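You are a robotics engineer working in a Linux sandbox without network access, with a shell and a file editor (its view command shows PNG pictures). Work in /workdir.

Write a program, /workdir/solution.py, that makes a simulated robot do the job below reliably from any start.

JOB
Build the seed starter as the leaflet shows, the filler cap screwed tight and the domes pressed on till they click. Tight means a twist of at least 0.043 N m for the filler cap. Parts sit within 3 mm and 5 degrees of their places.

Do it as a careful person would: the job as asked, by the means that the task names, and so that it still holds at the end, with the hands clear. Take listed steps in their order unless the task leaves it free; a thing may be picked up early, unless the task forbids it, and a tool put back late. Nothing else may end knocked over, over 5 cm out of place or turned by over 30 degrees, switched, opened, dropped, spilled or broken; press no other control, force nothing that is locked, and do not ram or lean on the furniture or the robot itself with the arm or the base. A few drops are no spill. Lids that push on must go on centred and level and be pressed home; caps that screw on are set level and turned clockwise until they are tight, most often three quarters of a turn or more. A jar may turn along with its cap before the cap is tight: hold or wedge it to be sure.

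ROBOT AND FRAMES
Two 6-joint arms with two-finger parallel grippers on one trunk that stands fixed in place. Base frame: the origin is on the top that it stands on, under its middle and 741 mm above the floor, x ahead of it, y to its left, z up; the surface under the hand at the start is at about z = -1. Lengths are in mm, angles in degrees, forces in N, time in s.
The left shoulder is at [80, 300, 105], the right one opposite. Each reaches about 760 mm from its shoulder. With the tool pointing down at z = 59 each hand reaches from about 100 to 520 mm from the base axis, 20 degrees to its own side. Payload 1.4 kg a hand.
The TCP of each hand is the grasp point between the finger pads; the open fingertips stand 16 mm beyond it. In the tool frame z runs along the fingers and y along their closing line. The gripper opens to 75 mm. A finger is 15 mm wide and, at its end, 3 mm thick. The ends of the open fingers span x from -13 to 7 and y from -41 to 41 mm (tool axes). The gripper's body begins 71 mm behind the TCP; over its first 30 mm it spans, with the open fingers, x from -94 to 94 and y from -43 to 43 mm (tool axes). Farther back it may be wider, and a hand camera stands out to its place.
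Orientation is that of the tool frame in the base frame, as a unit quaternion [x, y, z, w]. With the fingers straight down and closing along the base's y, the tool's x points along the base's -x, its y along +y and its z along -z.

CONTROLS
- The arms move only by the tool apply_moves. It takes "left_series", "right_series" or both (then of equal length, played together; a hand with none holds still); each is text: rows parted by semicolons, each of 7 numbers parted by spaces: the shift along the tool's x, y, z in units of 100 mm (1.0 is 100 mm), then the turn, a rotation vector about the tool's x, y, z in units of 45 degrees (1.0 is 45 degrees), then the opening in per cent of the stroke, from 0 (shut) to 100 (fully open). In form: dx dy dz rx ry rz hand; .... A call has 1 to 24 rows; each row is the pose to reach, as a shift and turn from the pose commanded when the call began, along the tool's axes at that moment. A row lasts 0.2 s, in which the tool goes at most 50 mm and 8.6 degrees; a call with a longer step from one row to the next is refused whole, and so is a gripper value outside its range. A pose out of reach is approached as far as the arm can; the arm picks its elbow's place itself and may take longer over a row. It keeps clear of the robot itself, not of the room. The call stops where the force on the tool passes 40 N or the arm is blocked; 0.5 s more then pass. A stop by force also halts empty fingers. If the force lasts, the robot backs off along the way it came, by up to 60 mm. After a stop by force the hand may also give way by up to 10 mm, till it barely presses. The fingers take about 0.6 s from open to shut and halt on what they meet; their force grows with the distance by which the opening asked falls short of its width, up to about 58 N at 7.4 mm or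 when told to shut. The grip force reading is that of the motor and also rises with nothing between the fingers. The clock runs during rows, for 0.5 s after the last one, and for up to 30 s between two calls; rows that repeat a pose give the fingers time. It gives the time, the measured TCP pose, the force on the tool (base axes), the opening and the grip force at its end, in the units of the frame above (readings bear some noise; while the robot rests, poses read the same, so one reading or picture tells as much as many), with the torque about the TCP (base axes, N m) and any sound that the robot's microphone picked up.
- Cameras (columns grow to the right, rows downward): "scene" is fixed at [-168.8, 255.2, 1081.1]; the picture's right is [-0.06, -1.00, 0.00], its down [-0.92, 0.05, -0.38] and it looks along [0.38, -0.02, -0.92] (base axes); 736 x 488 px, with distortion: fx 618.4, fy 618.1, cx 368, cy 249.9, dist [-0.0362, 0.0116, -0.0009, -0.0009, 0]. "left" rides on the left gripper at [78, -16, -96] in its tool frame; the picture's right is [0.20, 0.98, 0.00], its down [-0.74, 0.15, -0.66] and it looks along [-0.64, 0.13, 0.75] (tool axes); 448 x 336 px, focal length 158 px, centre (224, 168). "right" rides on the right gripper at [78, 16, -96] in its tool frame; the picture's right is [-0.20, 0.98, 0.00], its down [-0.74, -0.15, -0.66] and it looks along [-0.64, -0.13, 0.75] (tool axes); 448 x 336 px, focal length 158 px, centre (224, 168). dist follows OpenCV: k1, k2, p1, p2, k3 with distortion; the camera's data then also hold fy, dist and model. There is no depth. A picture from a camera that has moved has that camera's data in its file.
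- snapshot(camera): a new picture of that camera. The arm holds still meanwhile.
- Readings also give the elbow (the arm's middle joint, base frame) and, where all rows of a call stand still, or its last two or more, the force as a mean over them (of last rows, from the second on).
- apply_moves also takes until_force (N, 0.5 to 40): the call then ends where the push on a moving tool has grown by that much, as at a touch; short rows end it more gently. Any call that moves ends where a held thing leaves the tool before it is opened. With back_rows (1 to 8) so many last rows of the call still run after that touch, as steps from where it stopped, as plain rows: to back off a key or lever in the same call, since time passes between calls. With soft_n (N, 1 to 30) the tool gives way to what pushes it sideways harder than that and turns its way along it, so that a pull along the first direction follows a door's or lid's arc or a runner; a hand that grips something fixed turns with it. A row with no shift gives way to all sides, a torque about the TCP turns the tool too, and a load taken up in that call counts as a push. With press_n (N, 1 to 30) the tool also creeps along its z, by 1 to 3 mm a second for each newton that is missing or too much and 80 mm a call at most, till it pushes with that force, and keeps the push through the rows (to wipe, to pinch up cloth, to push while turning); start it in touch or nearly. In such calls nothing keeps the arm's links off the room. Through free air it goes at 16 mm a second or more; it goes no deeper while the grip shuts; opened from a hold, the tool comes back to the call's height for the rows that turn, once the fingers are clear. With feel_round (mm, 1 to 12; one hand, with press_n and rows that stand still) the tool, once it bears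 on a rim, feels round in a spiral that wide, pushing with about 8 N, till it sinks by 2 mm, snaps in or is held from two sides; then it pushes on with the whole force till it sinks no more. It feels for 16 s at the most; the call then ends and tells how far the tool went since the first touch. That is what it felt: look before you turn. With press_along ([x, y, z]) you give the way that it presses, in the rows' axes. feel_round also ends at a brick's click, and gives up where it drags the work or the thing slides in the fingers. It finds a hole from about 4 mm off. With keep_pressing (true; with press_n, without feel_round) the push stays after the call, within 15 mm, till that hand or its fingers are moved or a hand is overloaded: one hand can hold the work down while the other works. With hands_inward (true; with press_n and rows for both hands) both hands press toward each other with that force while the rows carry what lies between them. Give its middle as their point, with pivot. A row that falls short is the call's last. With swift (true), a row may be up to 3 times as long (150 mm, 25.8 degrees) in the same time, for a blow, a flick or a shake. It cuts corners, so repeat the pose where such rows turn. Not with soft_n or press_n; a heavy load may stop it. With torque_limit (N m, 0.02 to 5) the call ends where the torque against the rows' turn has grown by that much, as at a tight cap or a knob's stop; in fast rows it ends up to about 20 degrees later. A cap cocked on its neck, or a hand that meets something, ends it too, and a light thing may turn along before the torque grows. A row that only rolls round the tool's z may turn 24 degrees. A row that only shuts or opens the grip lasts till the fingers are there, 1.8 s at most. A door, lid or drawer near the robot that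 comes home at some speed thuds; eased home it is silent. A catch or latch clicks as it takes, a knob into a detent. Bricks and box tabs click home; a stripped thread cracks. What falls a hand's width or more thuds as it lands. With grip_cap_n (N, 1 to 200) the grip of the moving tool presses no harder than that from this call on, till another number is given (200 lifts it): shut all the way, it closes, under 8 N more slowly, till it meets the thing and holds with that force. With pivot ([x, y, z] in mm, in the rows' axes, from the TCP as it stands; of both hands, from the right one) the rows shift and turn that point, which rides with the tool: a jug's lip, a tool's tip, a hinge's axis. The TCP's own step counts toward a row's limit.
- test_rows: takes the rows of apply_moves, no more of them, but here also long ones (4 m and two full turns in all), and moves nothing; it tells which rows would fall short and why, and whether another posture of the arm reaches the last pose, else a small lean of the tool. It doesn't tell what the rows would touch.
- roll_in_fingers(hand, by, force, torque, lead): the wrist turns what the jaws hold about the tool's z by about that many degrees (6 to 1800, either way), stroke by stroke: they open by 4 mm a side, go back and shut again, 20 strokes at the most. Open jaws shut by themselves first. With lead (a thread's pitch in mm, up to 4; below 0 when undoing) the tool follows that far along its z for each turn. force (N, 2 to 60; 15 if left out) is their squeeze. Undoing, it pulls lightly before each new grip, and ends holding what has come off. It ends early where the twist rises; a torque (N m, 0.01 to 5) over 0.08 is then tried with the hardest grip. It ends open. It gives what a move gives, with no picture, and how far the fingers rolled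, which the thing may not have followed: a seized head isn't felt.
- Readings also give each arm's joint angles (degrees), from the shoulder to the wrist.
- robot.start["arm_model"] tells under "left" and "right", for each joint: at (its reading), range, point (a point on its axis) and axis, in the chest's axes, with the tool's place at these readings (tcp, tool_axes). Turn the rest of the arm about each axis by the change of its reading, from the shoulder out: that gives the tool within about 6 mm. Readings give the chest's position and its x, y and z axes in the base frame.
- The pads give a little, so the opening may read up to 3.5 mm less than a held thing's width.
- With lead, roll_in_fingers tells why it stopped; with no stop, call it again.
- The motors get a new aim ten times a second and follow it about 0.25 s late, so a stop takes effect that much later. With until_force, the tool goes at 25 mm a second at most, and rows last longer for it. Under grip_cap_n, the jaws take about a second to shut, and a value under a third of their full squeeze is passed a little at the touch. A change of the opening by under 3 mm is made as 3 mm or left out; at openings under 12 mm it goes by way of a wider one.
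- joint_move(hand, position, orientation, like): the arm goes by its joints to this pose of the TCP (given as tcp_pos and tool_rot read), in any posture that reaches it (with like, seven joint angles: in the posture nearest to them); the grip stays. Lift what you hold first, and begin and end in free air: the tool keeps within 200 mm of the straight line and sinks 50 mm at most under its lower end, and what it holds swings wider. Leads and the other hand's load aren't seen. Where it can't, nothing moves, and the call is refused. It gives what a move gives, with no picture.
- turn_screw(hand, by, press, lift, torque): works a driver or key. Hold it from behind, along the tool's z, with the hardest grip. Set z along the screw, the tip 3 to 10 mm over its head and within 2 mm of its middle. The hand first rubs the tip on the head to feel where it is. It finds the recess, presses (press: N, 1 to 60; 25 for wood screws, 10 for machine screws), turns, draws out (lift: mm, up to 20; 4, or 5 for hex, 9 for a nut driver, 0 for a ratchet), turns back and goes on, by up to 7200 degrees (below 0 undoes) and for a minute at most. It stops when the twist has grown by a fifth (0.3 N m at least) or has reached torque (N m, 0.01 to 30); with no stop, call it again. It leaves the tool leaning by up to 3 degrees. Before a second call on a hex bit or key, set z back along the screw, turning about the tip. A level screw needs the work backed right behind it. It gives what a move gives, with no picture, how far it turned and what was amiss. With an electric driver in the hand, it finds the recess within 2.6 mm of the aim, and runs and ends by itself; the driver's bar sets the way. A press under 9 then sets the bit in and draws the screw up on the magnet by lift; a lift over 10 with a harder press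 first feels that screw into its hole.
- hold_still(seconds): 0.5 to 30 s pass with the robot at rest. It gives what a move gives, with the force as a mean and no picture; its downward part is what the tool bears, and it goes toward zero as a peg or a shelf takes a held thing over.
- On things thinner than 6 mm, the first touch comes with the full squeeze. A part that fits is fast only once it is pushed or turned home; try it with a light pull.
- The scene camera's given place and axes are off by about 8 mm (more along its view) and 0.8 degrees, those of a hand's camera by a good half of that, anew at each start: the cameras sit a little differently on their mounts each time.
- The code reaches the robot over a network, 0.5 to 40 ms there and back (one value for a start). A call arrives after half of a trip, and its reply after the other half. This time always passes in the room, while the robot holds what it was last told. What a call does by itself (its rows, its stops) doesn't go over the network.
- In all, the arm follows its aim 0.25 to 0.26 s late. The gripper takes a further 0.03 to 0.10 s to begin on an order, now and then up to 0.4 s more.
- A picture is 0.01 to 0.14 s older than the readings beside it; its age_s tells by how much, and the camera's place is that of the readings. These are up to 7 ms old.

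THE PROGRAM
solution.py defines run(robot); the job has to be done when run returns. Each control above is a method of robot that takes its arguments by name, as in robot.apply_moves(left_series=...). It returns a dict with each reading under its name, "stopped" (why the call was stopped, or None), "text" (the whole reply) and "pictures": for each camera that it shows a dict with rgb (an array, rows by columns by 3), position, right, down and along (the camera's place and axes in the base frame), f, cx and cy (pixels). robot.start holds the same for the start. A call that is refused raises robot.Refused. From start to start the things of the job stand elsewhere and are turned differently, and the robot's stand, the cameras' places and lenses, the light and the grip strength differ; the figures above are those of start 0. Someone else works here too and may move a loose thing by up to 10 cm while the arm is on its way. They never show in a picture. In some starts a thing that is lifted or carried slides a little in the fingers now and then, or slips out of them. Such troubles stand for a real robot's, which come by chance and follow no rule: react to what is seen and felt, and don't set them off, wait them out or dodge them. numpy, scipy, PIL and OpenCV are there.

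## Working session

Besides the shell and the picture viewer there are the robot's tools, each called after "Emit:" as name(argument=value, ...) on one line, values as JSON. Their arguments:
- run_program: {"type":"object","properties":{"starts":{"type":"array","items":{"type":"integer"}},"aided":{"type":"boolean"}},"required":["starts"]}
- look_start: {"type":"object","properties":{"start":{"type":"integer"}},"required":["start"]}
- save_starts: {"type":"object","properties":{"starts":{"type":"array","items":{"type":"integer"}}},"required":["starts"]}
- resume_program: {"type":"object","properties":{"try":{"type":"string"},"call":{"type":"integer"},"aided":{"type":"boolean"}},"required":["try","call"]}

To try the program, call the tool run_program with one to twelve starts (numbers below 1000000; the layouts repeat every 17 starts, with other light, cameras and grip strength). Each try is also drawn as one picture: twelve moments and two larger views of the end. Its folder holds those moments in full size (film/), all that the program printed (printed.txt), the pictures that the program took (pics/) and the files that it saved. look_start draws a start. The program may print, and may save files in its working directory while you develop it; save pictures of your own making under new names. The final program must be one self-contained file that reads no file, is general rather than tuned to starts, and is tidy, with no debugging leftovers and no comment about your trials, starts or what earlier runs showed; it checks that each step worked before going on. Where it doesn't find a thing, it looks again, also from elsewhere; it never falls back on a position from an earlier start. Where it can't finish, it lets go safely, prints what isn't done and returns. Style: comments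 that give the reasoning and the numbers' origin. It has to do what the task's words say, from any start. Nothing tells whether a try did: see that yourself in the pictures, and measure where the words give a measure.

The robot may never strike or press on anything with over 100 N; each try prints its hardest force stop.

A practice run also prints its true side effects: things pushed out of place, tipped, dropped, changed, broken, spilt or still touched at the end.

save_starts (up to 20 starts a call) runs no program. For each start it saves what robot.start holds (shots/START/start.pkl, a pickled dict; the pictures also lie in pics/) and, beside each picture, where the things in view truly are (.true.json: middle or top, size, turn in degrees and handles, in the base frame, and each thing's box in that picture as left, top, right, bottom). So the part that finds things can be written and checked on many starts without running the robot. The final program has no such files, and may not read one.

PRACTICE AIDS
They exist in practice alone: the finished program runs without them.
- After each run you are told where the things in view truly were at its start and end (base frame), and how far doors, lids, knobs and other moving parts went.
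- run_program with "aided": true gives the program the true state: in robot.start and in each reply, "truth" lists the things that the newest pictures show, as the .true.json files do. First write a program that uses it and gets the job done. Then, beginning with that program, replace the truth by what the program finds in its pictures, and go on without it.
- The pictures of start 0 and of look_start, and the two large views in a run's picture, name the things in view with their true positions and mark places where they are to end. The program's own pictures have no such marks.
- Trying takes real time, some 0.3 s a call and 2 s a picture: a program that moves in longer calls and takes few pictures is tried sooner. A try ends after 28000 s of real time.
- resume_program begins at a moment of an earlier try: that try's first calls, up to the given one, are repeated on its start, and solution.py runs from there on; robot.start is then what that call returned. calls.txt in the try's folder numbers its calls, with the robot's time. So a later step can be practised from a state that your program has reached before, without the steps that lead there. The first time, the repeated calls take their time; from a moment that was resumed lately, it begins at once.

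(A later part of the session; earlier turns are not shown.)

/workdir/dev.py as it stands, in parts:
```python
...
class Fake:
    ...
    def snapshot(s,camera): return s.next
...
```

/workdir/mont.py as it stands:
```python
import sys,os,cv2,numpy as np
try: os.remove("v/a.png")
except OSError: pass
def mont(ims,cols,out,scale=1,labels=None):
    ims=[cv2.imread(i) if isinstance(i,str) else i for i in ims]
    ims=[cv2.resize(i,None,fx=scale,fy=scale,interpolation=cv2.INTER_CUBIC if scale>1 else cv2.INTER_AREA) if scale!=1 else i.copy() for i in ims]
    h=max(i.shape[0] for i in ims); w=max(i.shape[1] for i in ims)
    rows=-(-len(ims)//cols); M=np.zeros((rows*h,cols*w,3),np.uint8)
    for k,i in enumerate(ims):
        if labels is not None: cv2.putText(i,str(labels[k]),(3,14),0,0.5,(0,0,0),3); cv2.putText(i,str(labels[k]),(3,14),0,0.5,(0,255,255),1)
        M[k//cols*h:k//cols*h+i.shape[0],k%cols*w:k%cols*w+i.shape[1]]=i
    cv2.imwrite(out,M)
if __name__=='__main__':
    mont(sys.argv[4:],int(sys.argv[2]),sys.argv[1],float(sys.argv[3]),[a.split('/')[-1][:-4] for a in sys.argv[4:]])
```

View /workdir/runs/056_start96/film.png

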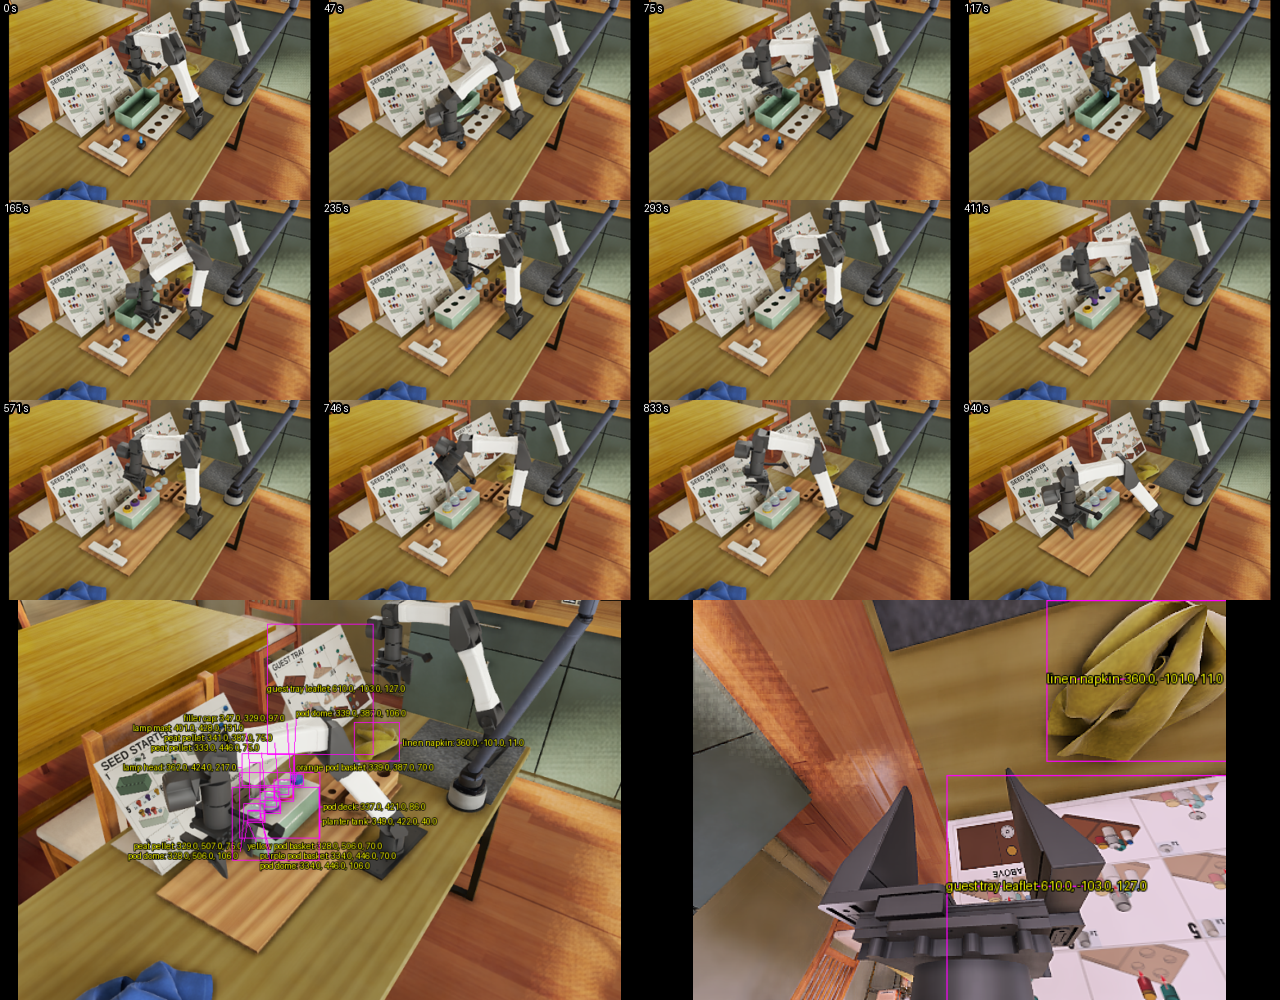

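View /workdir/v/a.png

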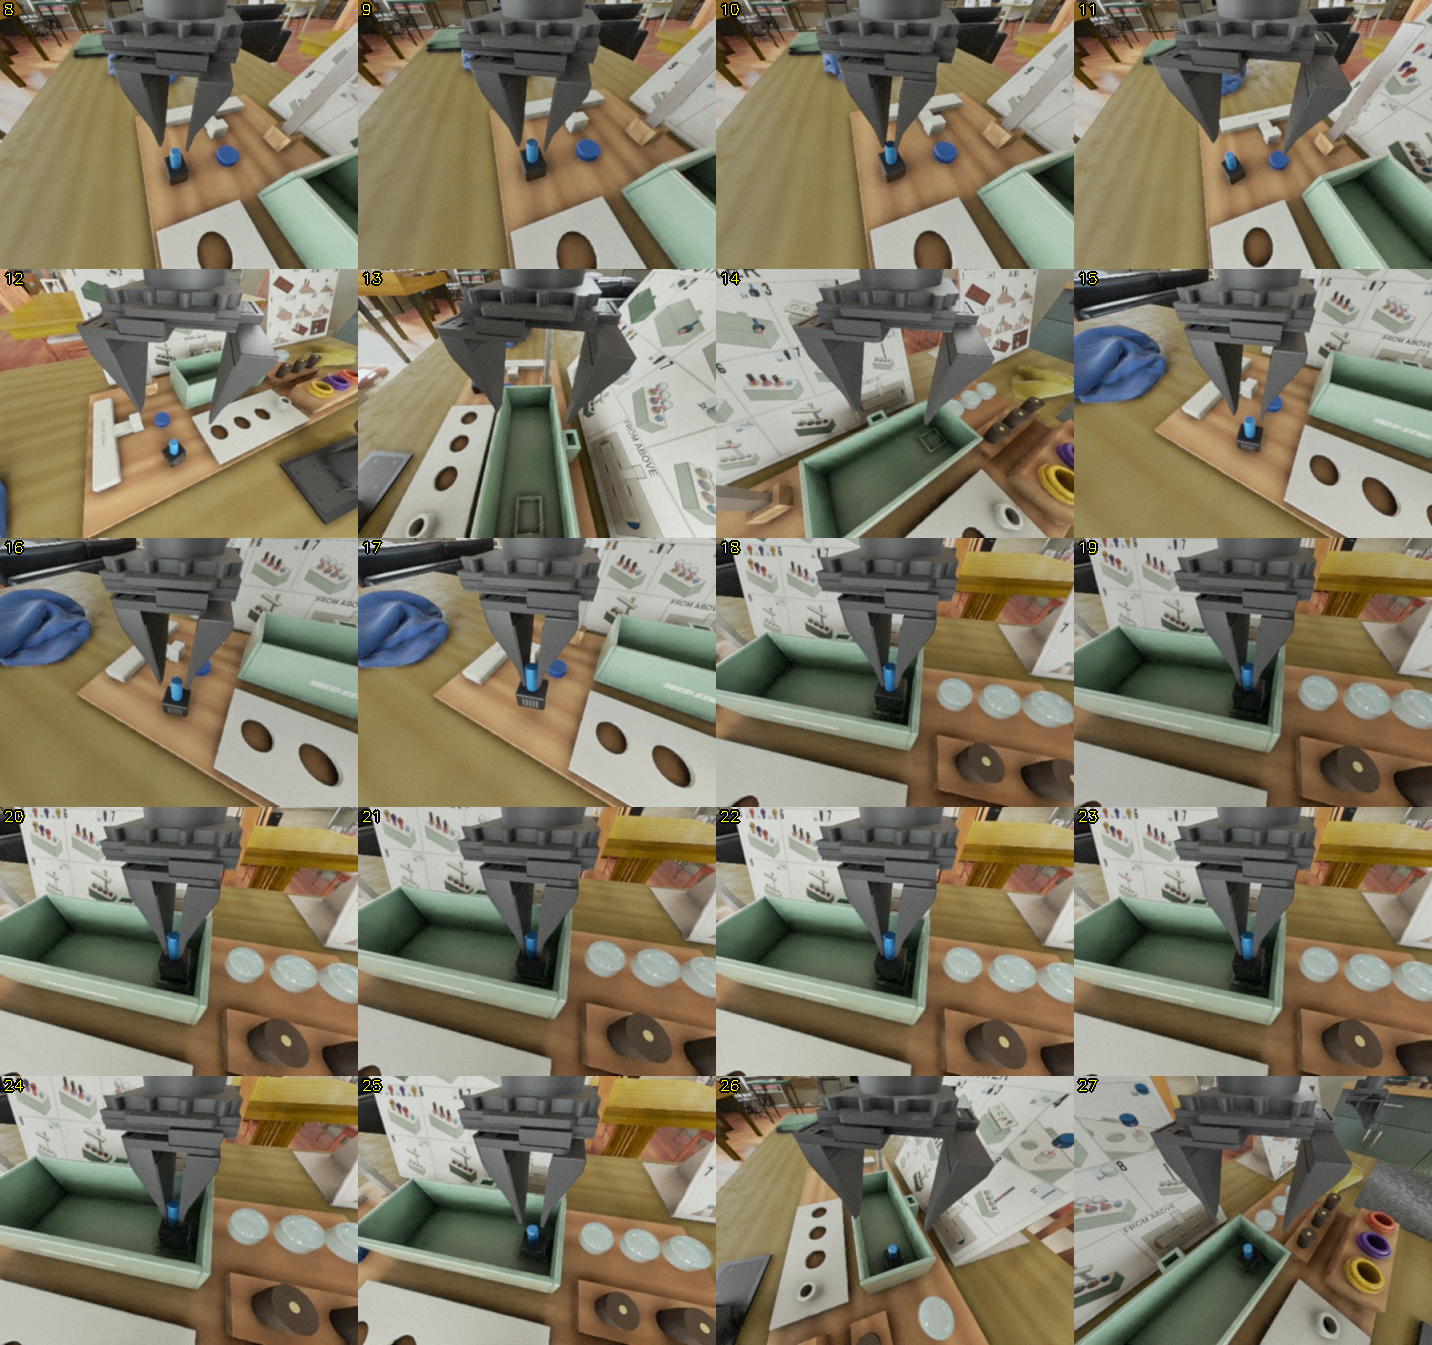

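```bash
cd /workdir && sed -n 236,324p solution.py; sed -n 1985,2107p solution.py; cat chk.py | head -60
```

```text
# ---------------------------------------------------------------- the kit
# The shapes were measured from hand camera pictures, for a tank 250 mm long.
# All parts share one scale, which is measured at run time. Each part's origin
# is under its middle; x runs along the tank toward the filler neck, y toward
# the mast's socket.

USUAL_SCALE = 0.97
HOLES = (-88.0, -26.0, 36.0)  # x of the deck's pod holes
NECK_X = 95.1
SOCKET = np.array([0.0, 66.6, 73.1])  # mouth of the tank's mast socket
BAY = np.array([88.1, 0.0, 13.0])  # mouth of the tank's pump bay
LAMP_SLEEVE = np.array([0.0, 37.7, 0.0])  # mouth of the lamp head's sleeve

SHAPES = {
    "board": [block((0, -55.2), 350.3, 150.1, -9, 0), block((251.2, -155.4), 96, 35, 0, 42.2),
              block((251.2, -60.4), 96, 25, 0, 20), well((-190.3, 45), 11.4, 7, 7.4, 0, 35.2, 0.5, mute=[4])],
    "tank": [well((0, 0), 119.5, 49.5, 5.5, 0, 75, 5, mute=[4]),
             well(BAY[:2], 18.8, 15.7, 3.9, 5, BAY[2], 5.1, mute=[1, 4]),
             well(SOCKET[:2], 10.6, 6.6, 5, 0, SOCKET[2], 30, mute=[4])],
    "pump": [block((0, 0), 17.3, 14.5, 0, 29.7), Solid((0, 0), [(0, 29.7), (6.4, 29.7), (6.4, 64), (0, 64)])],
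    "deck": [block((0, 0), 125, 55, 7.8, 12.2, holes=[(x, 19.3) for x in HOLES]),
             Solid((NECK_X, 0), [(0, 12.2), (13, 12.2), (13, 31.9), (8.6, 32.2), (8.6, 12.2)], mute=[4])]
            + [Solid((x, 0), [(20, 12.2), (19.2, 12.2), (18.8, 8), (20, 8)], mute=[0, 3]) for x in HOLES],
    "cap": [Solid((0, 0), [(0, 0.3), (17.5, 0.3), (17.3, 14.7), (0, 15.5)])],
    "basket": [Solid((0, 0), [(0, 0), (12, 0), (18, 40.4), (25.1, 40.4), (25.1, 48.6), (20.6, 48.6), (20.6, 54.1),
                              (19.4, 55.1), (15.8, 55.1), (10, 3), (0, 3)], mute=[5, 7, 9])],
    "pellet": [Solid((0, 0), [(0, 0), (10.1, 0), (14.1, 40.5), (14.2, 58.2), (3, 58.2), (0, 58.2)], mute=[2])],
    "dome": [Solid((0, 0), [(0, 0), (24.4, 0), (24.4, 19.9), (20.8, 26.4), (12.1, 30.3), (0, 31)])],
    "mast": [block((0, 0), 9.3, 6, 0, 200), block((0, 0), 10, 5.3, 0, 200, mute=[1, 2])],
    "lamp": [block((0, -29.6), 100, 19.3, 0, 14.2), block((0, 8.5), 12.1, 20.8, 2, 13.9),
             block(LAMP_SLEEVE[:2], 14.3, 10.4, 0, 28)],
}

# Name, shape, rough colour (red, green, blue) and the spot (x, y, z, turn) at
# which the kit is laid out on its board. A spot only says where to look
# first: no part is touched before it has been seen.
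PACKING = [
    ("tank", "tank", (105, 130, 108), (0, 0, 0, 0)),
    ("pump", "pump", (50, 90, 150), (-190.3, -155.2, 0, 0)),
    ("deck", "deck", (200, 190, 170), (0, -143.5, 0, 0)),
    ("cap", "cap", (35, 60, 110), (-190.3, -65.2, 0, 0)),
    ("yellow basket", "basket", (160, 135, 30), (185, -155.6, 2, 0)),
    ("purple basket", "basket", (80, 40, 95), (251, -155.6, 2, 0)),
    ("orange basket", "basket", (180, 80, 25), (317, -155.6, 2, 0)),
    ("mast", "mast", None, (-190.3, 45, 0, 0)),
    ("lamp", "lamp", (200, 190, 170), (-283.3, -54.9, 0, -90)),
]
PACKING += [(f"pellet {i + 1}", "pellet", (70, 48, 32), (185 + 66 * i, -60.5, 0, 0)) for i in range(3)]
PACKING += [(f"dome {i + 1}", "dome", (160, 165, 155), (185 + 66 * i, 34.7, 0, 0)) for i in range(3)]

# The leaflet's steps in their order: the part, what it goes on, and its seat there.
BASKETS = ("yellow basket", "purple basket", "orange basket")
STEPS = [("pump", "tank", (BAY[0], 0, 5.1)), ("deck", "tank", (0, 0, 67.2)), ("cap", "deck", (NECK_X, 0, 19.5))]
STEPS += [(name, "deck", (x, 0, -28.2)) for name, x in zip(BASKETS, HOLES)]
STEPS += [(f"pellet {i + 1}", name, (0, 0, 3.7)) for i, name in enumerate(BASKETS)]
STEPS += [(f"dome {i + 1}", name, (0, 0, 48.8)) for i, name in enumerate(BASKETS)]
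STEPS += [("mast", "tank", (0, SOCKET[1], 30)), ("lamp", "mast", (0, -LAMP_SLEEVE[1], 176))]

# The turn after which a part looks the same again; 0 for the round ones.
SYMMETRY = {"board": 360, "tank": 360, "pump": 360, "deck": 360, "mast": 180, "lamp": 360,
            "cap": 0, "basket": 0, "pellet": 0, "dome": 0}

# The ways in which a fallen part may lie on a level surface other than upright, and
# those in which a long one may lean on something, as turns from upright.
FALLEN = {"pump": [rx(90), ry(90)], "basket": [ry(72), ry(180)], "pellet": [ry(86), ry(180)],
          "cap": [ry(90), ry(180)], "dome": [ry(90), ry(180)], "mast": [rx(90), ry(90)]}
LEANING = dict.fromkeys(("deck", "lamp"), [rx(-55), rx(-25), rx(25), rx(55), ry(-18), ry(18)])
LEANING["mast"] = [rx(65), rx(35)]
# The turns by which a part that has landed upright is sought. Half round, the pump and the mast look the same.
HEADINGS = {"pump": (0, -60, 60), "mast": (0, -60, 60), "lamp": range(0, 360, 60)}

# ---------------------------------------------------------------- the hand

STROKE = 75.0
# The hand camera's rated place on the tool; its true place is found at run time.
MOUNT = pose((78.6, -16.2, -97.3), Rotation.from_matrix(
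    [[0.2028, -0.7387, -0.6428], [0.9792, 0.1530, 0.1331], [0.0, -0.6565, 0.7543]]).as_matrix())
# A finger's corners as tool x, distance outward from its pad, tool z, measured
# from pictures at several openings: back root, back of the tip, front of the
# tip (inside, outside), knee, outer root, inner root.
FINGER = np.array([[-69.25, 3.24, -58.08], [-9.67, 0, 10.72], [5.75, -0.11, 16.31], [5.75, 3.08, 16.31],
                   [7.57, 7.29, -13.36], [6.21, 24.16, -50.93], [7.82, 3.18, -59.03]])
# Its cross-sections from the tip back: z at the front and back, x at the front and back, inner and outer face.
FINGER_SECTIONS = [(16.3, 10.7, 5.8, -9.7, 0, 3.1), (-13.4, -13.4, 7.6, -30.5, 1.2, 7.3),
                   (-51, -51, 8, -63, 2.9, 24.2), (-70, -70, 8, -75, 3.3, 25.5)]


                stiff = twists[-1] - min(np.median(twists), 0.09) > TIGHT  # turning freely, the wrist reads up to 0.09
            self.relax()
            self.open_by(12)
            world.loosen(cap, spread((0.01, 0.01, 1.5), 0.01))
            self.look_at(cap)
            height = cap.place[2, 3] - seat[2, 3]
            if stiff and height < 1:
                return self.draw_back()
        raise Trouble("the cap does not get tight")

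    def sits(self, part, parent, seat, within=3):
        """Whether a part is in its place. The deck is judged by its ends, as one alone may rest on the rim. For
        the cap and the domes, the twist and the click say more than a picture, so it is enough that they are near."""
        world = self.world
        T, goal = world.where(part), world.where(parent) @ seat
        marks = (part.box.mean(0) + np.outer((-120, 120), X) * (part.kind == "deck")) * world.scale
        off = norm(carry(T, marks) - carry(goal, marks)).max()
        if part.kind in ("cap", "dome"):
            return off < NEAR and (part.kind == "cap" or "snap" in self.arm.sounds)
        return off < within and tilt_of(inv(goal) @ T) < 5

    def take_stock(self, part, parent):
        """Find whatever has gone missing. If what the part goes onto has left its own place, fit that again."""
        world = self.world
        for thing in world.parts.values():
            needed = thing in [part] + parent.chain()
            missed = thing.missed > 1 and not thing.lost and not thing.in_hand
            if needed and (thing.lost or missed) or missed and thing.parent is world.board:
                self.find(thing)
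            if thing.lost and needed:
                raise Trouble(f"the {thing.name} is nowhere to be seen")
        for name, base, spot in STEPS:
            thing, seat = world.parts[name], pose(np.array(spot) * world.scale)
            if thing in parent.chain() and (thing is self.held or not self.sits(thing, world.parts[base], seat, NEAR)):
                if self.held not in (None, thing):
                    self.set_down()
                self.fit(name, base, spot, True)

    def fit(self, name, parent, spot, again):
        """One try at a step of the leaflet, from whatever state the last try has left."""
        world = self.world
        part, parent = world.parts[name], world.parts[parent]
        self.take_stock(part, parent)
        fit, seat = FITS[part.kind], pose(np.array(spot) * world.scale)
        if self.held or not self.sits(part, parent, seat):
            if again and not self.held:
                self.inspect(world.parts["tank"])
            goal = raised(world.where(parent) @ seat, (fit.depth - fit.lowered) * world.scale + 2)
            turned = seat @ inv(goal) @ self.fetch(part, goal)
            self.insert(part, parent, turned)
            if part.kind == "dome":
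                self.click_on(part, parent, turned)
            elif part.kind != "cap":
                self.let_go(parent, turned)
        if part.kind == "cap":
            return self.screw(part, parent, seat)
        self.look_at(part)
        if part.edge_match < 0.6:
            self.inspect(part)
        if not self.sits(part, parent, seat):
            raise Trouble(f"the {part.name} does not sit in its place")
        if part.kind == "mast" and part.place[0, 0] < 0:
            part.place = part.place @ pose(R=rz(180))  # it looks the same so, and its axes say where the lamp points

    def back_off(self, trouble, put_down):
        """After a trouble, get the hand into free air."""
        world, part = self.world, self.held
        if part and isinstance(trouble, Slipped):
            T = inv(world.where(world.board)) @ world.where(part)
            world.put(part, world.board, pose(T[:3, 3] * (1, 1, 0), rz(yaw_of(T))), NUDGE)
            part.lost = True
        if self.held:
            self.glide(raised(world.tool(), FITS[part.kind].depth + 10), free=False)
            if put_down:
                self.set_down()
        else:
            self.open_by(10)
            self.draw_back()

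    def recover(self, trouble, put_down):
        """Back off; that may meet with a trouble of its own."""
        for _ in range(3):
            try:
                return self.back_off(trouble, put_down)
            except Trouble as further:
                trouble = further

    def do(self, name, parent, spot):
        """Try a step until it is done, and return whether it is."""
        self.arm.sounds = ""
        for attempt in range(1, TRIES + 1):
            try:
                self.fit(name, parent, spot, attempt > 1)
                return True
            except Trouble as trouble:
                print(f"{name}: {trouble}")
                self.recover(trouble, attempt % RETAKE.get(name, 2) == 0)
        return False

    def withdraw(self):
        """Take the hand, empty, to the side of the board that leaves it more room."""
        world = self.world
        if self.held:  # it could not be brought to a free spot, so it is lowered onto what is under it
            points = carry(self.held.place, self.held.points * world.scale)
            gaps = self.clearance([raised(world.tool(), -mm) for mm in range(400)], points)
            self.glide(raised(world.tool(), -np.argmax(gaps < 1)), step=4, free=False)
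            self.let_go(world.board, inv(world.where(world.board)) @ world.where(self.held))
        sides = [world.where(world.board) @ hand_pose((x, -110, 150)) for x in (-260, 260, -220, 220)]
        room = self.clearance(sides, self.extent()) - [100 * (self.reach(T, strict=False) is None) for T in sides]
        self.travel(sides[room.argmax()])


def run(robot):
    builder = Builder(robot)
    left = list(STEPS)
    try:
        builder.survey()
        while left and builder.do(*left[0]):
            left.pop(0)
        builder.withdraw()
    except Trouble as trouble:
        print(trouble)
    print("Not fitted: " + ", ".join(step[0] for step in left) if left else "The seed starter is built.")
"""true end state of aided runs against the seats, in the tank's axes"""
import pickle,glob,sys,numpy as np
from dev import lib
S=lib()
for d in sorted(sum([glob.glob(f'runs/{p}*') for p in sys.argv[1:]],[])):
    s,L=pickle.load(open(d+'/log.pkl','rb')); last={}
    for x in L:
        for t in (x['o'].get('truth') or []) if x['name']=='snapshot' else []:
            if 'centre' in t and t['name'].split()[-1] in('tank','pump','deck','cap','basket','pellet','dome','mast','head'):
                last[t['name'],t['name'].split()[-1] in('pellet','dome') and (round(t['centre'][1]/20),round(t['centre'][2]/40))]=t; last[t['name']]=t
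                last.setdefault('all',[]).append(t)
    tank=last['planter tank']; k=tank['size'][0]/250; yaw=S.yaw_of([x for x in L if 'poses' in x][-1]['poses']['tank'])
    R=S.rz(tank['yaw']); T=S.pose(np.r_[tank['centre'][:2],tank['foot_top_z'][0]]-R@(0,11.6*k,0),R)
    seat={'tank':np.zeros(3)}; o=[]
    for n,p,sp in S.STEPS:
        seat[n]=seat[p]+sp; kind=[q[1] for q in S.PACKING if q[0]==n][0]; P=S.Part(n,kind,None,None,None,0)
        want=S.carry(T,(seat[n]+P.box.mean(0)*(1,1,0)+P.box[1]*(0,0,1))*k); key={'lamp':'head'}.get(kind,kind)
        c=[t for t in last['all'] if t['name'].endswith(key) and (kind!='basket' or t['name'][:4]==n[:4]) and (kind not in('pellet','dome') or S.norm(np.r_[t['centre'][:2],t['foot_top_z'][1]]-want)<28)][-1]
        e=(np.r_[c['centre'][:2],c['foot_top_z'][1]]-want)@R
        o.append(f"{n[:3]}{n[-1] if n[-1].isdigit() else ''} {e[0]:.0f},{e[1]:.0f},{e[2]:.0f}".replace('-0','0')+(f"/{c['tilt']}" if c['tilt'] else '')+(f"y{S.wrap(c['yaw']-tank['yaw'],180):.0f}" if S.SYMMETRY[kind] and abs(S.wrap(c['yaw']-tank['yaw'],180))>1 else ''))
    print(d[5:],*o)
```

```bash
cd /workdir && cat > solution.py <<'EOF'
import numpy as np
def run(robot):
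    seen = {}
    for cam in ("scene", "left"):
        for t in robot.snapshot(camera=cam).get("truth") or []:
            seen[t["name"]] = t
    tank = seen.get("planter tank")
    pump = [t for n, t in seen.items() if n.endswith("pump")]
    if not (tank and pump):
        return print("not in view", list(seen))
    pump = pump[0]
    k = tank["size"][0] / 250
    a = np.radians(tank["yaw"])
    R = np.array([[np.cos(a), -np.sin(a)], [np.sin(a), np.cos(a)]])
    e = (np.array(pump["centre"][:2]) - tank["centre"][:2]) @ R - np.array([88.1, -11.6]) * k
    print("PUMP off", e.round(1), "dz", round(pump["foot_top_z"][0] - tank["foot_top_z"][0] - 5.1 * k, 1),
          "yaw", round((pump["yaw"] - tank["yaw"] + 180) % 360 - 180, 1), "tilt", pump["tilt"])
EOF
python - <<'EOF'
import cv2,glob,numpy as np
from mont import mont
ims=[];lab=[]
for s in range(87,96):
    F=sorted(glob.glob(f'runs/056_start{s}/pics/*_left.png'),key=lambda f:int(f.split('/')[-1].split('_')[0]))
    calls=[0]+[int(l.split()[0]) for l in open(f'runs/056_start{s}/calls.txt') if 'snapshot' in l]
    for n in range(16,25):
        ims.append(np.ascontiguousarray(cv2.imread(F[n])[::-1,::-1])); lab.append(f'{s}:{calls[n]}')
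mont(ims,9,'v/a.png',0.42,lab)
EOF
```

```text
(no output)
```

View /workdir/v/a.png

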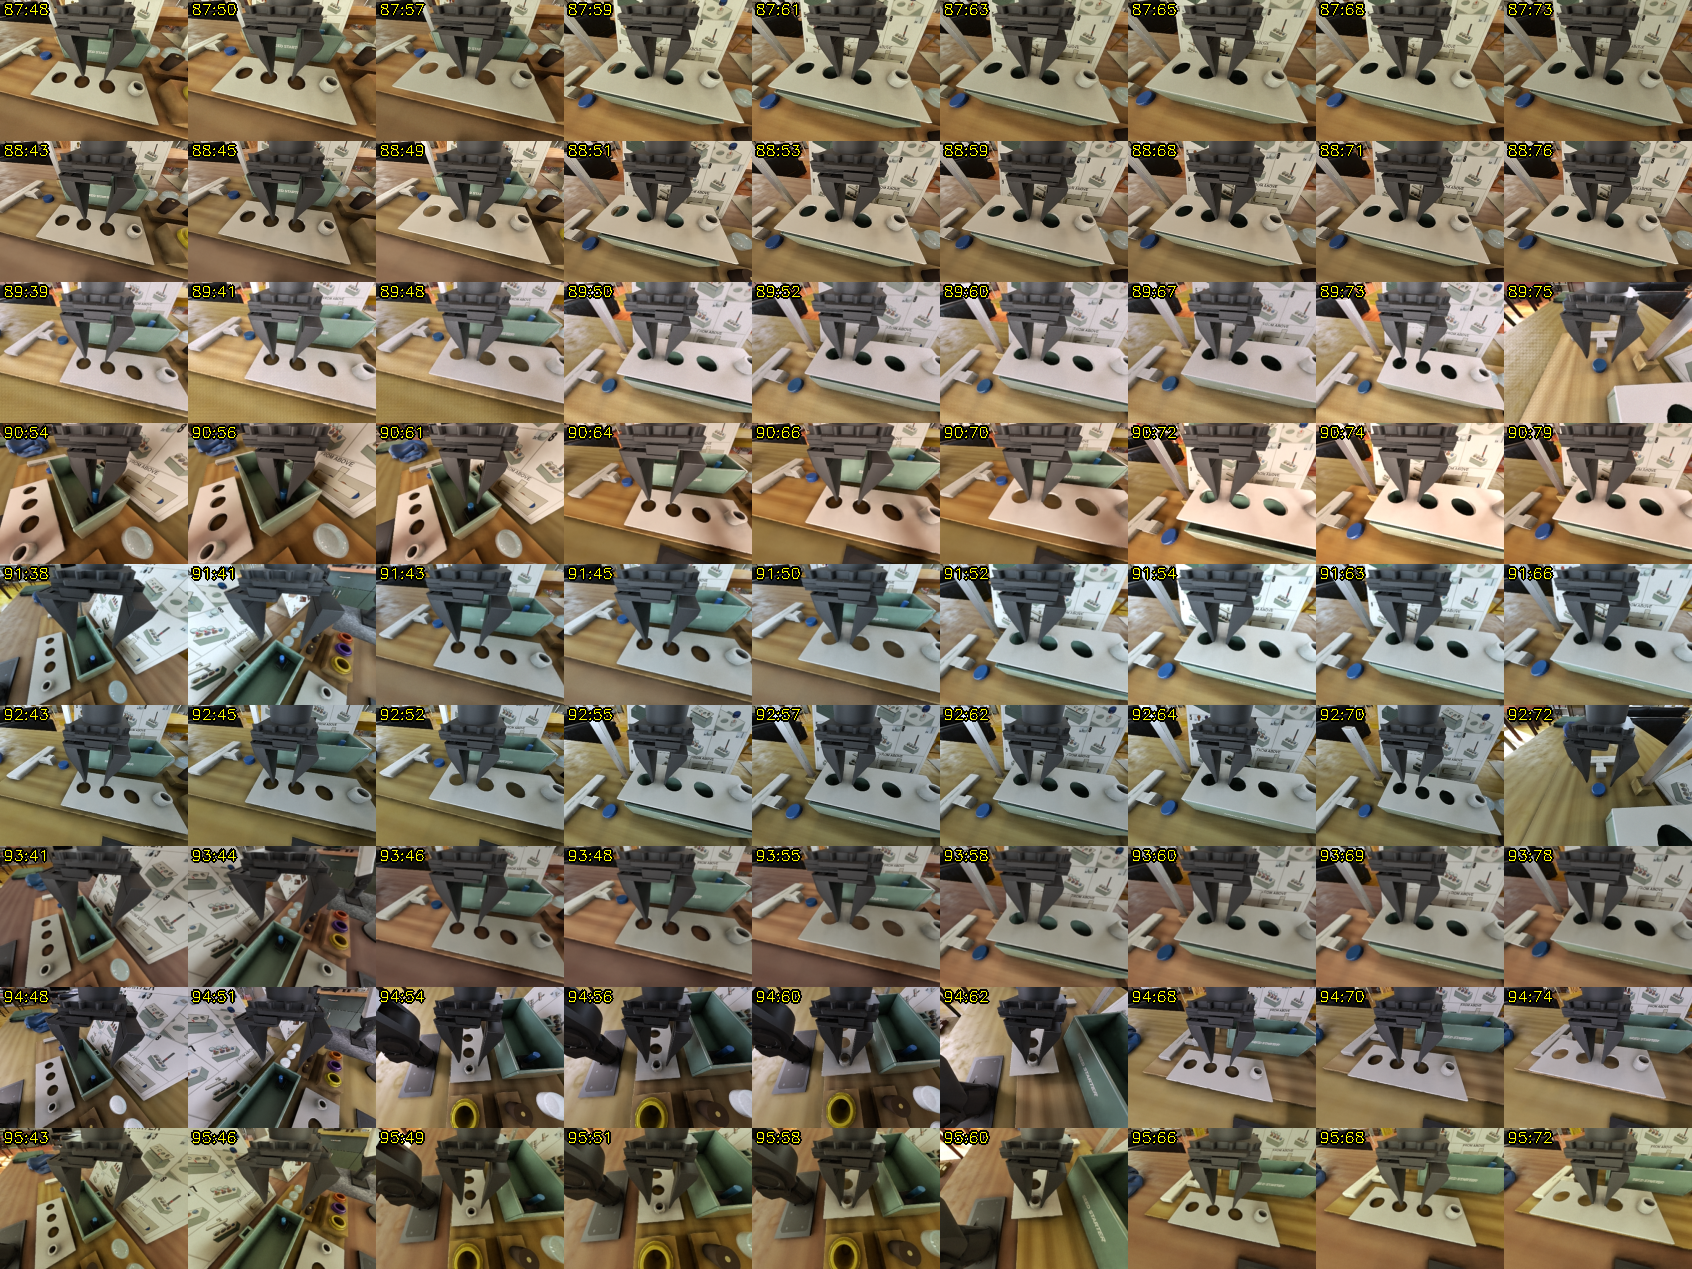

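Emit:
resume_program(try="056_start96", call=85, aided=true)

```text
start 96: the program ran to its end; ended at 157 s after 2 calls; force stops 0; side effects: none; picture: runs/057_start96/film.png
truly, at the start (base frame, mm): mini pump middle [166.0, 590.0, 35.0], turned -84.0 degrees; pod deck middle [198.0, 406.0, 19.0], turned -84.0 degrees; yellow pod basket middle [206.0, 225.0, 32.0], turned -84.0 degrees; peat pellet middle [298.0, 235.0, 32.0], turned -84.0 degrees; peat pellet middle [305.0, 171.0, 32.0], turned -84.0 degrees; orange pod basket middle [220.0, 97.0, 32.0], turned -84.0 degrees; peat pellet middle [312.0, 107.0, 32.0], turned -84.0 degrees; lamp mast middle [361.0, 611.0, 101.0], turned -84.0 degrees; lamp head middle [254.0, 691.0, 17.0], turned -174.0 degrees; filler cap middle [254.0, 599.0, 11.0], turned -84.0 degrees; pod dome middle [391.0, 245.0, 19.0], turned -84.0 degrees; pod dome middle [397.0, 181.0, 19.0], turned -84.0 degrees; pod dome middle [404.0, 116.0, 19.0], turned -84.0 degrees; planter tank middle [348.0, 422.0, 40.0], turned -84.0 degrees; potting board middle [284.0, 415.0, 20.0], turned -84.0 degrees; linen napkin middle [360.0, -101.0, 11.0], its own corners [[380.0, -84.0, -5.0], [407.0, -179.0, -2.0], [427.0, -172.0, 16.0], [359.0, 33.0, -5.0]], 28% lying open
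truly, at the end (base frame, mm): mini pump middle [346.0, 335.0, 41.0], turned -84.0 degrees; pod deck middle [198.0, 406.0, 19.0], turned -84.0 degrees; yellow pod basket middle [206.0, 225.0, 32.0], turned -84.0 degrees; peat pellet middle [298.0, 235.0, 32.0], turned -84.0 degrees; purple pod basket middle [213.0, 161.0, 32.0], turned -84.0 degrees; peat pellet middle [305.0, 171.0, 32.0], turned -84.0 degrees; orange pod basket middle [220.0, 97.0, 32.0], turned -84.0 degrees; peat pellet middle [312.0, 107.0, 32.0], turned -84.0 degrees; lamp mast middle [361.0, 611.0, 101.0], turned -84.0 degrees; lamp head middle [254.0, 691.0, 17.0], turned -174.0 degrees; filler cap middle [254.0, 599.0, 11.0], turned -84.0 degrees; pod dome middle [391.0, 245.0, 19.0], turned -84.0 degrees; pod dome middle [397.0, 181.0, 19.0], turned -84.0 degrees; pod dome middle [404.0, 116.0, 19.0], turned -84.0 degrees; planter tank middle [348.0, 422.0, 40.0], turned -84.0 degrees; potting board middle [284.0, 415.0, 20.0], turned -84.0 degrees
PUMP off [-0.   0.3] dz 0.0 yaw 0.0 tilt 0
```

Emit:
resume_program(try="056_start87", call=48, aided=true)

```text
start 87: the program ran to its end; ended at 88 s after 2 calls; force stops 0; side effects: none; picture: runs/058_start87/film.png
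truly, at the start (base frame, mm): mini pump middle [179.0, 608.0, 35.0], turned -86.0 degrees; pod deck middle [205.0, 419.0, 19.0], turned -86.0 degrees; yellow pod basket middle [207.0, 234.0, 32.0], turned -86.0 degrees; peat pellet middle [302.0, 241.0, 32.0], turned -86.0 degrees; peat pellet middle [307.0, 175.0, 32.0], turned -86.0 degrees; orange pod basket middle [217.0, 102.0, 32.0], turned -86.0 degrees; peat pellet middle [312.0, 109.0, 32.0], turned -86.0 degrees; lamp mast middle [379.0, 623.0, 103.0], turned -86.0 degrees; lamp head middle [272.0, 708.0, 17.0], turned -176.0 degrees; filler cap middle [269.0, 615.0, 10.0], turned -86.0 degrees; pod dome middle [397.0, 248.0, 18.0], turned -86.0 degrees; pod dome middle [401.0, 182.0, 18.0], turned -86.0 degrees; pod dome middle [406.0, 116.0, 18.0], turned -86.0 degrees; planter tank middle [360.0, 431.0, 40.0], turned -86.0 degrees; potting board middle [293.0, 426.0, 19.0], turned -86.0 degrees; seed starter leaflet middle [562.0, 446.0, 126.0], turned -86.0 degrees
truly, at the end (base frame, mm): pod deck middle [205.0, 419.0, 19.0], turned -86.0 degrees; yellow pod basket middle [207.0, 234.0, 32.0], turned -86.0 degrees; peat pellet middle [302.0, 241.0, 32.0], turned -86.0 degrees; purple pod basket middle [212.0, 168.0, 32.0], turned -86.0 degrees; peat pellet middle [307.0, 175.0, 32.0], turned -86.0 degrees; orange pod basket middle [217.0, 102.0, 32.0], turned -86.0 degrees; peat pellet middle [312.0, 109.0, 32.0], turned -86.0 degrees; lamp mast middle [379.0, 623.0, 103.0], turned -86.0 degrees; lamp head middle [272.0, 708.0, 17.0], turned -176.0 degrees; filler cap middle [269.0, 615.0, 10.0], turned -86.0 degrees; pod dome middle [397.0, 248.0, 18.0], turned -86.0 degrees; pod dome middle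 [401.0, 182.0, 18.0], turned -86.0 degrees; pod dome middle [406.0, 116.0, 18.0], turned -86.0 degrees; potting board middle [293.0, 426.0, 19.0], turned -86.0 degrees; planter tank middle [360.0, 431.0, 40.0], turned -86.0 degrees; linen napkin middle [353.0, -92.0, 10.0], its own corners [[373.0, -76.0, -6.0], [397.0, -173.0, -3.0], [417.0, -166.0, 15.0], [356.0, 41.0, -6.0]], 28% lying open
not in view ['pod deck', 'yellow pod basket', 'peat pellet', 'purple pod basket', 'orange pod basket', 'lamp mast', 'lamp head', 'filler cap', 'pod dome', 'potting board', 'planter tank', 'linen napkin']
```

Emit:
resume_program(try="056_start88", call=43, aided=true)

```text
start 88: the program ran to its end; ended at 77 s after 2 calls; force stops 0; side effects: none; picture: runs/059_start88/film.png
truly, at the start (base frame, mm): mini pump middle [167.0, 602.0, 30.0], turned -83.0 degrees; pod deck middle [200.0, 425.0, 15.0], turned -83.0 degrees; yellow pod basket middle [210.0, 249.0, 28.0], turned -83.0 degrees; peat pellet middle [300.0, 260.0, 27.0], turned -83.0 degrees; purple pod basket middle [218.0, 187.0, 28.0], turned -83.0 degrees; peat pellet middle [307.0, 198.0, 27.0], turned -83.0 degrees; orange pod basket middle [225.0, 125.0, 28.0], turned -83.0 degrees; peat pellet middle [315.0, 136.0, 27.0], turned -83.0 degrees; lamp head middle [251.0, 702.0, 13.0], turned -173.0 degrees; filler cap middle [252.0, 613.0, 7.0], turned -83.0 degrees; pod dome middle [389.0, 271.0, 14.0], turned -83.0 degrees; pod dome middle [397.0, 209.0, 14.0], turned -83.0 degrees; pod dome middle [404.0, 147.0, 14.0], turned -83.0 degrees; planter tank middle [346.0, 443.0, 35.0], turned -83.0 degrees; potting board middle [283.0, 435.0, 15.0], turned -83.0 degrees;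 seed starter leaflet middle [557.0, 442.0, 124.0], turned -83.0 degrees
truly, at the end (base frame, mm): mini pump middle [345.0, 358.0, 36.0], turned -83.0 degrees; pod deck middle [200.0, 425.0, 15.0], turned -83.0 degrees; yellow pod basket middle [210.0, 249.0, 28.0], turned -83.0 degrees; peat pellet middle [300.0, 260.0, 27.0], turned -83.0 degrees; purple pod basket middle [218.0, 187.0, 28.0], turned -83.0 degrees; peat pellet middle [307.0, 198.0, 27.0], turned -83.0 degrees; orange pod basket middle [225.0, 125.0, 28.0], turned -83.0 degrees; peat pellet middle [315.0, 136.0, 27.0], turned -83.0 degrees; lamp mast middle [356.0, 625.0, 95.0], turned -83.0 degrees; lamp head middle [251.0, 702.0, 13.0], turned -173.0 degrees; filler cap middle [252.0, 613.0, 7.0], turned -83.0 degrees; pod dome middle [389.0, 271.0, 14.0], turned -83.0 degrees; pod dome middle [397.0, 209.0, 14.0], turned -83.0 degrees; pod dome middle [404.0, 147.0, 14.0], turned -83.0 degrees; potting board middle [283.0, 435.0, 15.0], turned -83.0 degrees; planter tank middle [346.0, 443.0, 35.0], turned -83.0 degrees
PUMP off [ 0.7 -0.4] dz 0.2 yaw 0.0 tilt 0
```

Emit:
resume_program(try="056_start89", call=39, aided=true)

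```text
start 89: the program ran to its end; ended at 71 s after 2 calls; force stops 0; side effects: none; picture: runs/060_start89/film.png
truly, at the start (base frame, mm): mini pump middle [256.0, 523.0, 35.0], turned -96.0 degrees; pod deck middle [247.0, 333.0, 19.0], turned -96.0 degrees; yellow pod basket middle [215.0, 152.0, 33.0], turned -96.0 degrees; peat pellet middle [309.0, 142.0, 32.0], turned -96.0 degrees; peat pellet middle [302.0, 76.0, 32.0], turned -96.0 degrees; orange pod basket middle [201.0, 21.0, 33.0], turned -96.0 degrees; peat pellet middle [295.0, 11.0, 32.0], turned -96.0 degrees; lamp mast middle [453.0, 501.0, 103.0], turned -96.0 degrees; lamp head middle [365.0, 604.0, 17.0], turned 174.0 degrees; filler cap middle [345.0, 513.0, 11.0], turned -96.0 degrees; pod dome middle [403.0, 131.0, 19.0], turned -96.0 degrees; pod dome middle [396.0, 66.0, 19.0], turned -96.0 degrees; pod dome middle [389.0, 1.0, 19.0], turned -96.0 degrees; planter tank middle [400.0, 317.0, 41.0], turned -96.0 degrees; potting board middle [334.0, 324.0, 20.0], turned -96.0 degrees; guest tray leaflet middle [541.0, -252.0, 127.0], turned -96.0 degrees
truly, at the end (base frame, mm): mini pump middle [378.0, 231.0, 41.0], turned -96.0 degrees; pod deck middle [247.0, 333.0, 19.0], turned -96.0 degrees; yellow pod basket middle [215.0, 152.0, 33.0], turned -96.0 degrees; peat pellet middle [309.0, 142.0, 32.0], turned -96.0 degrees; purple pod basket middle [208.0, 87.0, 33.0], turned -96.0 degrees; peat pellet middle [302.0, 76.0, 32.0], turned -96.0 degrees; orange pod basket middle [201.0, 21.0, 33.0], turned -96.0 degrees; peat pellet middle [295.0, 11.0, 32.0], turned -96.0 degrees; lamp mast middle [453.0, 501.0, 103.0], turned -96.0 degrees;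 lamp head middle [365.0, 604.0, 17.0], turned 174.0 degrees; filler cap middle [345.0, 513.0, 11.0], turned -96.0 degrees; pod dome middle [403.0, 131.0, 19.0], turned -96.0 degrees; pod dome middle [396.0, 66.0, 19.0], turned -96.0 degrees; pod dome middle [389.0, 1.0, 19.0], turned -96.0 degrees; potting board middle [334.0, 324.0, 20.0], turned -96.0 degrees; guest tray leaflet middle [541.0, -252.0, 127.0], turned -96.0 degrees
not in view ['mini pump', 'pod deck', 'yellow pod basket', 'peat pellet', 'purple pod basket', 'orange pod basket', 'lamp mast', 'lamp head', 'filler cap', 'pod dome', 'potting board', 'guest tray leaflet']
```

Emit:
resume_program(try="056_start90", call=64, aided=true)

```text
start 90: the program ran to its end; ended at 108 s after 2 calls; force stops 0; side effects: none; picture: runs/061_start90/film.png
truly, at the start (base frame, mm): mini pump middle [147.0, 551.0, 38.0], turned -85.0 degrees; pod deck middle [173.0, 371.0, 23.0], turned -85.0 degrees; yellow pod basket middle [177.0, 194.0, 36.0], turned -85.0 degrees; peat pellet middle [267.0, 202.0, 35.0], turned -85.0 degrees; purple pod basket middle [182.0, 131.0, 36.0], turned -85.0 degrees; peat pellet middle [273.0, 139.0, 35.0], turned -85.0 degrees; orange pod basket middle [188.0, 69.0, 36.0], turned -85.0 degrees; peat pellet middle [278.0, 76.0, 35.0], turned -85.0 degrees; lamp head middle [234.0, 648.0, 21.0], turned -175.0 degrees; pod dome middle [358.0, 209.0, 22.0], turned -85.0 degrees; pod dome middle [363.0, 147.0, 22.0], turned -85.0 degrees; pod dome middle [368.0, 84.0, 22.0], turned -85.0 degrees; planter tank middle [321.0, 384.0, 43.0], turned -85.0 degrees; seed starter leaflet middle [521.0, 427.0, 132.0], turned -85.0 degrees; potting board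 middle [257.0, 378.0, 23.0], turned -85.0 degrees; linen napkin middle [322.0, -139.0, 16.0], its own corners [[342.0, -123.0, 0.0], [367.0, -219.0, 2.0], [388.0, -212.0, 20.0], [324.0, -6.0, 0.0]], 28% lying open
truly, at the end (base frame, mm): mini pump middle [316.0, 299.0, 44.0], turned -86.0 degrees; pod deck middle [173.0, 371.0, 23.0], turned -85.0 degrees; yellow pod basket middle [177.0, 194.0, 36.0], turned -85.0 degrees; peat pellet middle [267.0, 202.0, 35.0], turned -85.0 degrees; purple pod basket middle [182.0, 131.0, 36.0], turned -85.0 degrees; peat pellet middle [273.0, 139.0, 35.0], turned -85.0 degrees; orange pod basket middle [188.0, 69.0, 36.0], turned -85.0 degrees; peat pellet middle [278.0, 76.0, 35.0], turned -85.0 degrees; lamp mast middle [337.0, 567.0, 103.0], turned -85.0 degrees; lamp head middle [234.0, 648.0, 21.0], turned -175.0 degrees; filler cap middle [232.0, 558.0, 15.0], turned -85.0 degrees; pod dome middle [358.0, 209.0, 22.0], turned -85.0 degrees; pod dome middle [363.0, 147.0, 22.0], turned -85.0 degrees; pod dome middle [368.0, 84.0, 22.0], turned -85.0 degrees; potting board middle [257.0, 378.0, 23.0], turned -85.0 degrees; planter tank middle [321.0, 384.0, 43.0], turned -85.0 degrees
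PUMP off [ 0.  -1.3] dz 0.1 yaw -1.0 tilt 0
```

Emit:
resume_program(try="056_start91", call=41, aided=true)

```text
start 91: the program ran to its end; ended at 76 s after 2 calls; force stops 0; side effects: none; picture: runs/062_start91/film.png
truly, at the start (base frame, mm): pod deck middle [215.0, 346.0, 17.0], turned -91.0 degrees; yellow pod basket middle [201.0, 173.0, 30.0], turned -91.0 degrees; peat pellet middle [290.0, 172.0, 29.0], turned -91.0 degrees; purple pod basket middle [200.0, 111.0, 30.0], turned -91.0 degrees; peat pellet middle [289.0, 110.0, 29.0], turned -91.0 degrees; orange pod basket middle [199.0, 50.0, 30.0], turned -91.0 degrees; peat pellet middle [288.0, 48.0, 29.0], turned -91.0 degrees; lamp mast middle [394.0, 521.0, 96.0], turned -91.0 degrees; lamp head middle [302.0, 610.0, 15.0], turned 179.0 degrees; filler cap middle [291.0, 523.0, 9.0], turned -91.0 degrees; pod dome middle [379.0, 170.0, 17.0], turned -91.0 degrees; pod dome middle [378.0, 108.0, 17.0], turned -91.0 degrees; pod dome middle [377.0, 47.0, 17.0], turned -91.0 degrees; planter tank middle [360.0, 344.0, 37.0], turned -91.0 degrees; potting board middle [298.0, 345.0, 18.0], turned -91.0 degrees; guest tray leaflet middle [558.0, -209.0, 126.0], turned -91.0 degrees
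truly, at the end (base frame, mm): mini pump middle [347.0, 262.0, 38.0], turned -91.0 degrees; pod deck middle [215.0, 346.0, 17.0], turned -91.0 degrees; yellow pod basket middle [201.0, 173.0, 30.0], turned -91.0 degrees; peat pellet middle [290.0, 172.0, 29.0], turned -91.0 degrees; purple pod basket middle [200.0, 111.0, 30.0], turned -91.0 degrees; peat pellet middle [289.0, 110.0, 29.0], turned -91.0 degrees; orange pod basket middle [199.0, 50.0, 30.0], turned -91.0 degrees; peat pellet middle [288.0, 48.0, 29.0], turned -91.0 degrees; lamp mast middle [394.0, 521.0, 96.0], turned -91.0 degrees; lamp head middle [302.0, 610.0, 15.0], turned 179.0 degrees; filler cap middle [291.0, 523.0, 9.0], turned -91.0 degrees; pod dome middle [379.0, 170.0, 17.0], turned -91.0 degrees; pod dome middle [378.0, 108.0, 17.0], turned -91.0 degrees; pod dome middle [377.0, 47.0, 17.0], turned -91.0 degrees; planter tank middle [360.0, 344.0, 37.0], turned -91.0 degrees; potting board middle [298.0, 345.0, 18.0], turned -91.0 degrees
PUMP off [-0.2 -0.7] dz 1.2 yaw 0.0 tilt 0
```

Emit:
resume_program(try="056_start92", call=43, aided=true)

```text
start 92: the program ran to its end; ended at 78 s after 2 calls; force stops 0; side effects: none; picture: runs/063_start92/film.png
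truly, at the start (base frame, mm): mini pump middle [173.0, 574.0, 40.0], turned -89.0 degrees; pod deck middle [189.0, 385.0, 24.0], turned -89.0 degrees; yellow pod basket middle [181.0, 201.0, 38.0], turned -89.0 degrees; peat pellet middle [275.0, 203.0, 37.0], turned -89.0 degrees; purple pod basket middle [182.0, 136.0, 38.0], turned -89.0 degrees; peat pellet middle [277.0, 138.0, 37.0], turned -89.0 degrees; orange pod basket middle [184.0, 70.0, 38.0], turned -89.0 degrees; peat pellet middle [278.0, 72.0, 37.0], turned -89.0 degrees; lamp mast middle [372.0, 578.0, 108.0], turned -89.0 degrees; lamp head middle [271.0, 669.0, 22.0], turned -179.0 degrees; filler cap middle [263.0, 576.0, 16.0], turned -89.0 degrees; pod dome middle [370.0, 205.0, 24.0], turned -89.0 degrees; pod dome middle [371.0, 140.0, 24.0], turned -89.0 degrees; pod dome middle [373.0, 74.0, 24.0], turned -89.0 degrees; planter tank middle [343.0, 389.0, 46.0], turned -89.0 degrees; potting board middle [277.0, 387.0, 25.0], turned -89.0 degrees
truly, at the end (base frame, mm): mini pump middle [333.0, 301.0, 46.0], turned -88.0 degrees; pod deck middle [189.0, 385.0, 24.0], turned -89.0 degrees; yellow pod basket middle [181.0, 201.0, 38.0], turned -89.0 degrees; peat pellet middle [275.0, 203.0, 37.0], turned -89.0 degrees; purple pod basket middle [182.0, 136.0, 38.0], turned -89.0 degrees; peat pellet middle [277.0, 138.0, 37.0], turned -89.0 degrees; orange pod basket middle [184.0, 70.0, 38.0], turned -89.0 degrees; peat pellet middle [278.0, 72.0, 37.0], turned -89.0 degrees; lamp mast middle [372.0, 578.0, 108.0], turned -89.0 degrees; lamp head middle [271.0, 669.0, 22.0], turned -179.0 degrees; filler cap middle [263.0, 576.0, 16.0], turned -89.0 degrees; pod dome middle [370.0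, 205.0, 24.0], turned -89.0 degrees; pod dome middle [371.0, 140.0, 24.0], turned -89.0 degrees; pod dome middle [373.0, 74.0, 24.0], turned -89.0 degrees; potting board middle [277.0, 387.0, 25.0], turned -89.0 degrees; planter tank middle [343.0, 389.0, 46.0], turned -89.0 degrees
PUMP off [0.1 0. ] dz 0.9 yaw 1.0 tilt 0
```

Emit:
resume_program(try="056_start93", call=44, aided=true)

```text
start 93: the program ran to its end; ended at 79 s after 2 calls; force stops 0; side effects: none; picture: runs/064_start93/film.png
truly, at the start (base frame, mm): mini pump middle [210.0, 519.0, 35.0], turned -94.0 degrees; pod deck middle [207.0, 332.0, 19.0], turned -94.0 degrees; yellow pod basket middle [181.0, 152.0, 32.0], turned -94.0 degrees; peat pellet middle [274.0, 144.0, 32.0], turned -94.0 degrees; purple pod basket middle [176.0, 87.0, 32.0], turned -94.0 degrees; peat pellet middle [269.0, 80.0, 32.0], turned -94.0 degrees; orange pod basket middle [171.0, 22.0, 32.0], turned -94.0 degrees; peat pellet middle [264.0, 15.0, 32.0], turned -94.0 degrees; lamp mast middle [405.0, 503.0, 102.0], turned -94.0 degrees; lamp head middle [315.0, 602.0, 17.0], turned 176.0 degrees; filler cap middle [298.0, 512.0, 11.0], turned -94.0 degrees; pod dome middle [367.0, 137.0, 19.0], turned -94.0 degrees; pod dome middle [362.0, 73.0, 19.0], turned -94.0 degrees; pod dome middle [357.0, 8.0, 19.0], turned -94.0 degrees; planter tank middle [358.0, 320.0, 40.0], turned -94.0 degrees; guest tray leaflet middle [520.0, -245.0, 127.0], turned -94.0 degrees
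truly, at the end (base frame, mm): mini pump middle [340.0, 235.0, 41.0], turned -94.0 degrees; pod deck middle [207.0, 332.0, 19.0], turned -94.0 degrees; yellow pod basket middle [181.0, 152.0, 32.0], turned -94.0 degrees; peat pellet middle [274.0, 144.0, 32.0], turned -94.0 degrees; purple pod basket middle [176.0, 87.0, 32.0], turned -94.0 degrees; peat pellet middle [269.0, 80.0, 32.0], turned -94.0 degrees; orange pod basket middle [171.0, 22.0, 32.0], turned -94.0 degrees; peat pellet middle [264.0, 15.0, 32.0], turned -94.0 degrees; lamp mast middle [405.0, 503.0, 102.0], turned -94.0 degrees; lamp head middle [315.0, 602.0, 17.0], turned 176.0 degrees; filler cap middle [298.0, 512.0, 11.0], turned -94.0 degrees; pod dome middle [367.0, 137.0, 19.0], turned -94.0 degrees; pod dome middle [362.0, 73.0, 19.0], turned -94.0 degrees; pod dome middle [357.0, 8.0, 19.0], turned -94.0 degrees; guest tray leaflet middle [520.0, -245.0, 127.0], turned -94.0 degrees; planter tank middle [358.0, 320.0, 40.0], turned -94.0 degrees
PUMP off [-0.3 -0.7] dz 1.0 yaw 0.0 tilt 0
```

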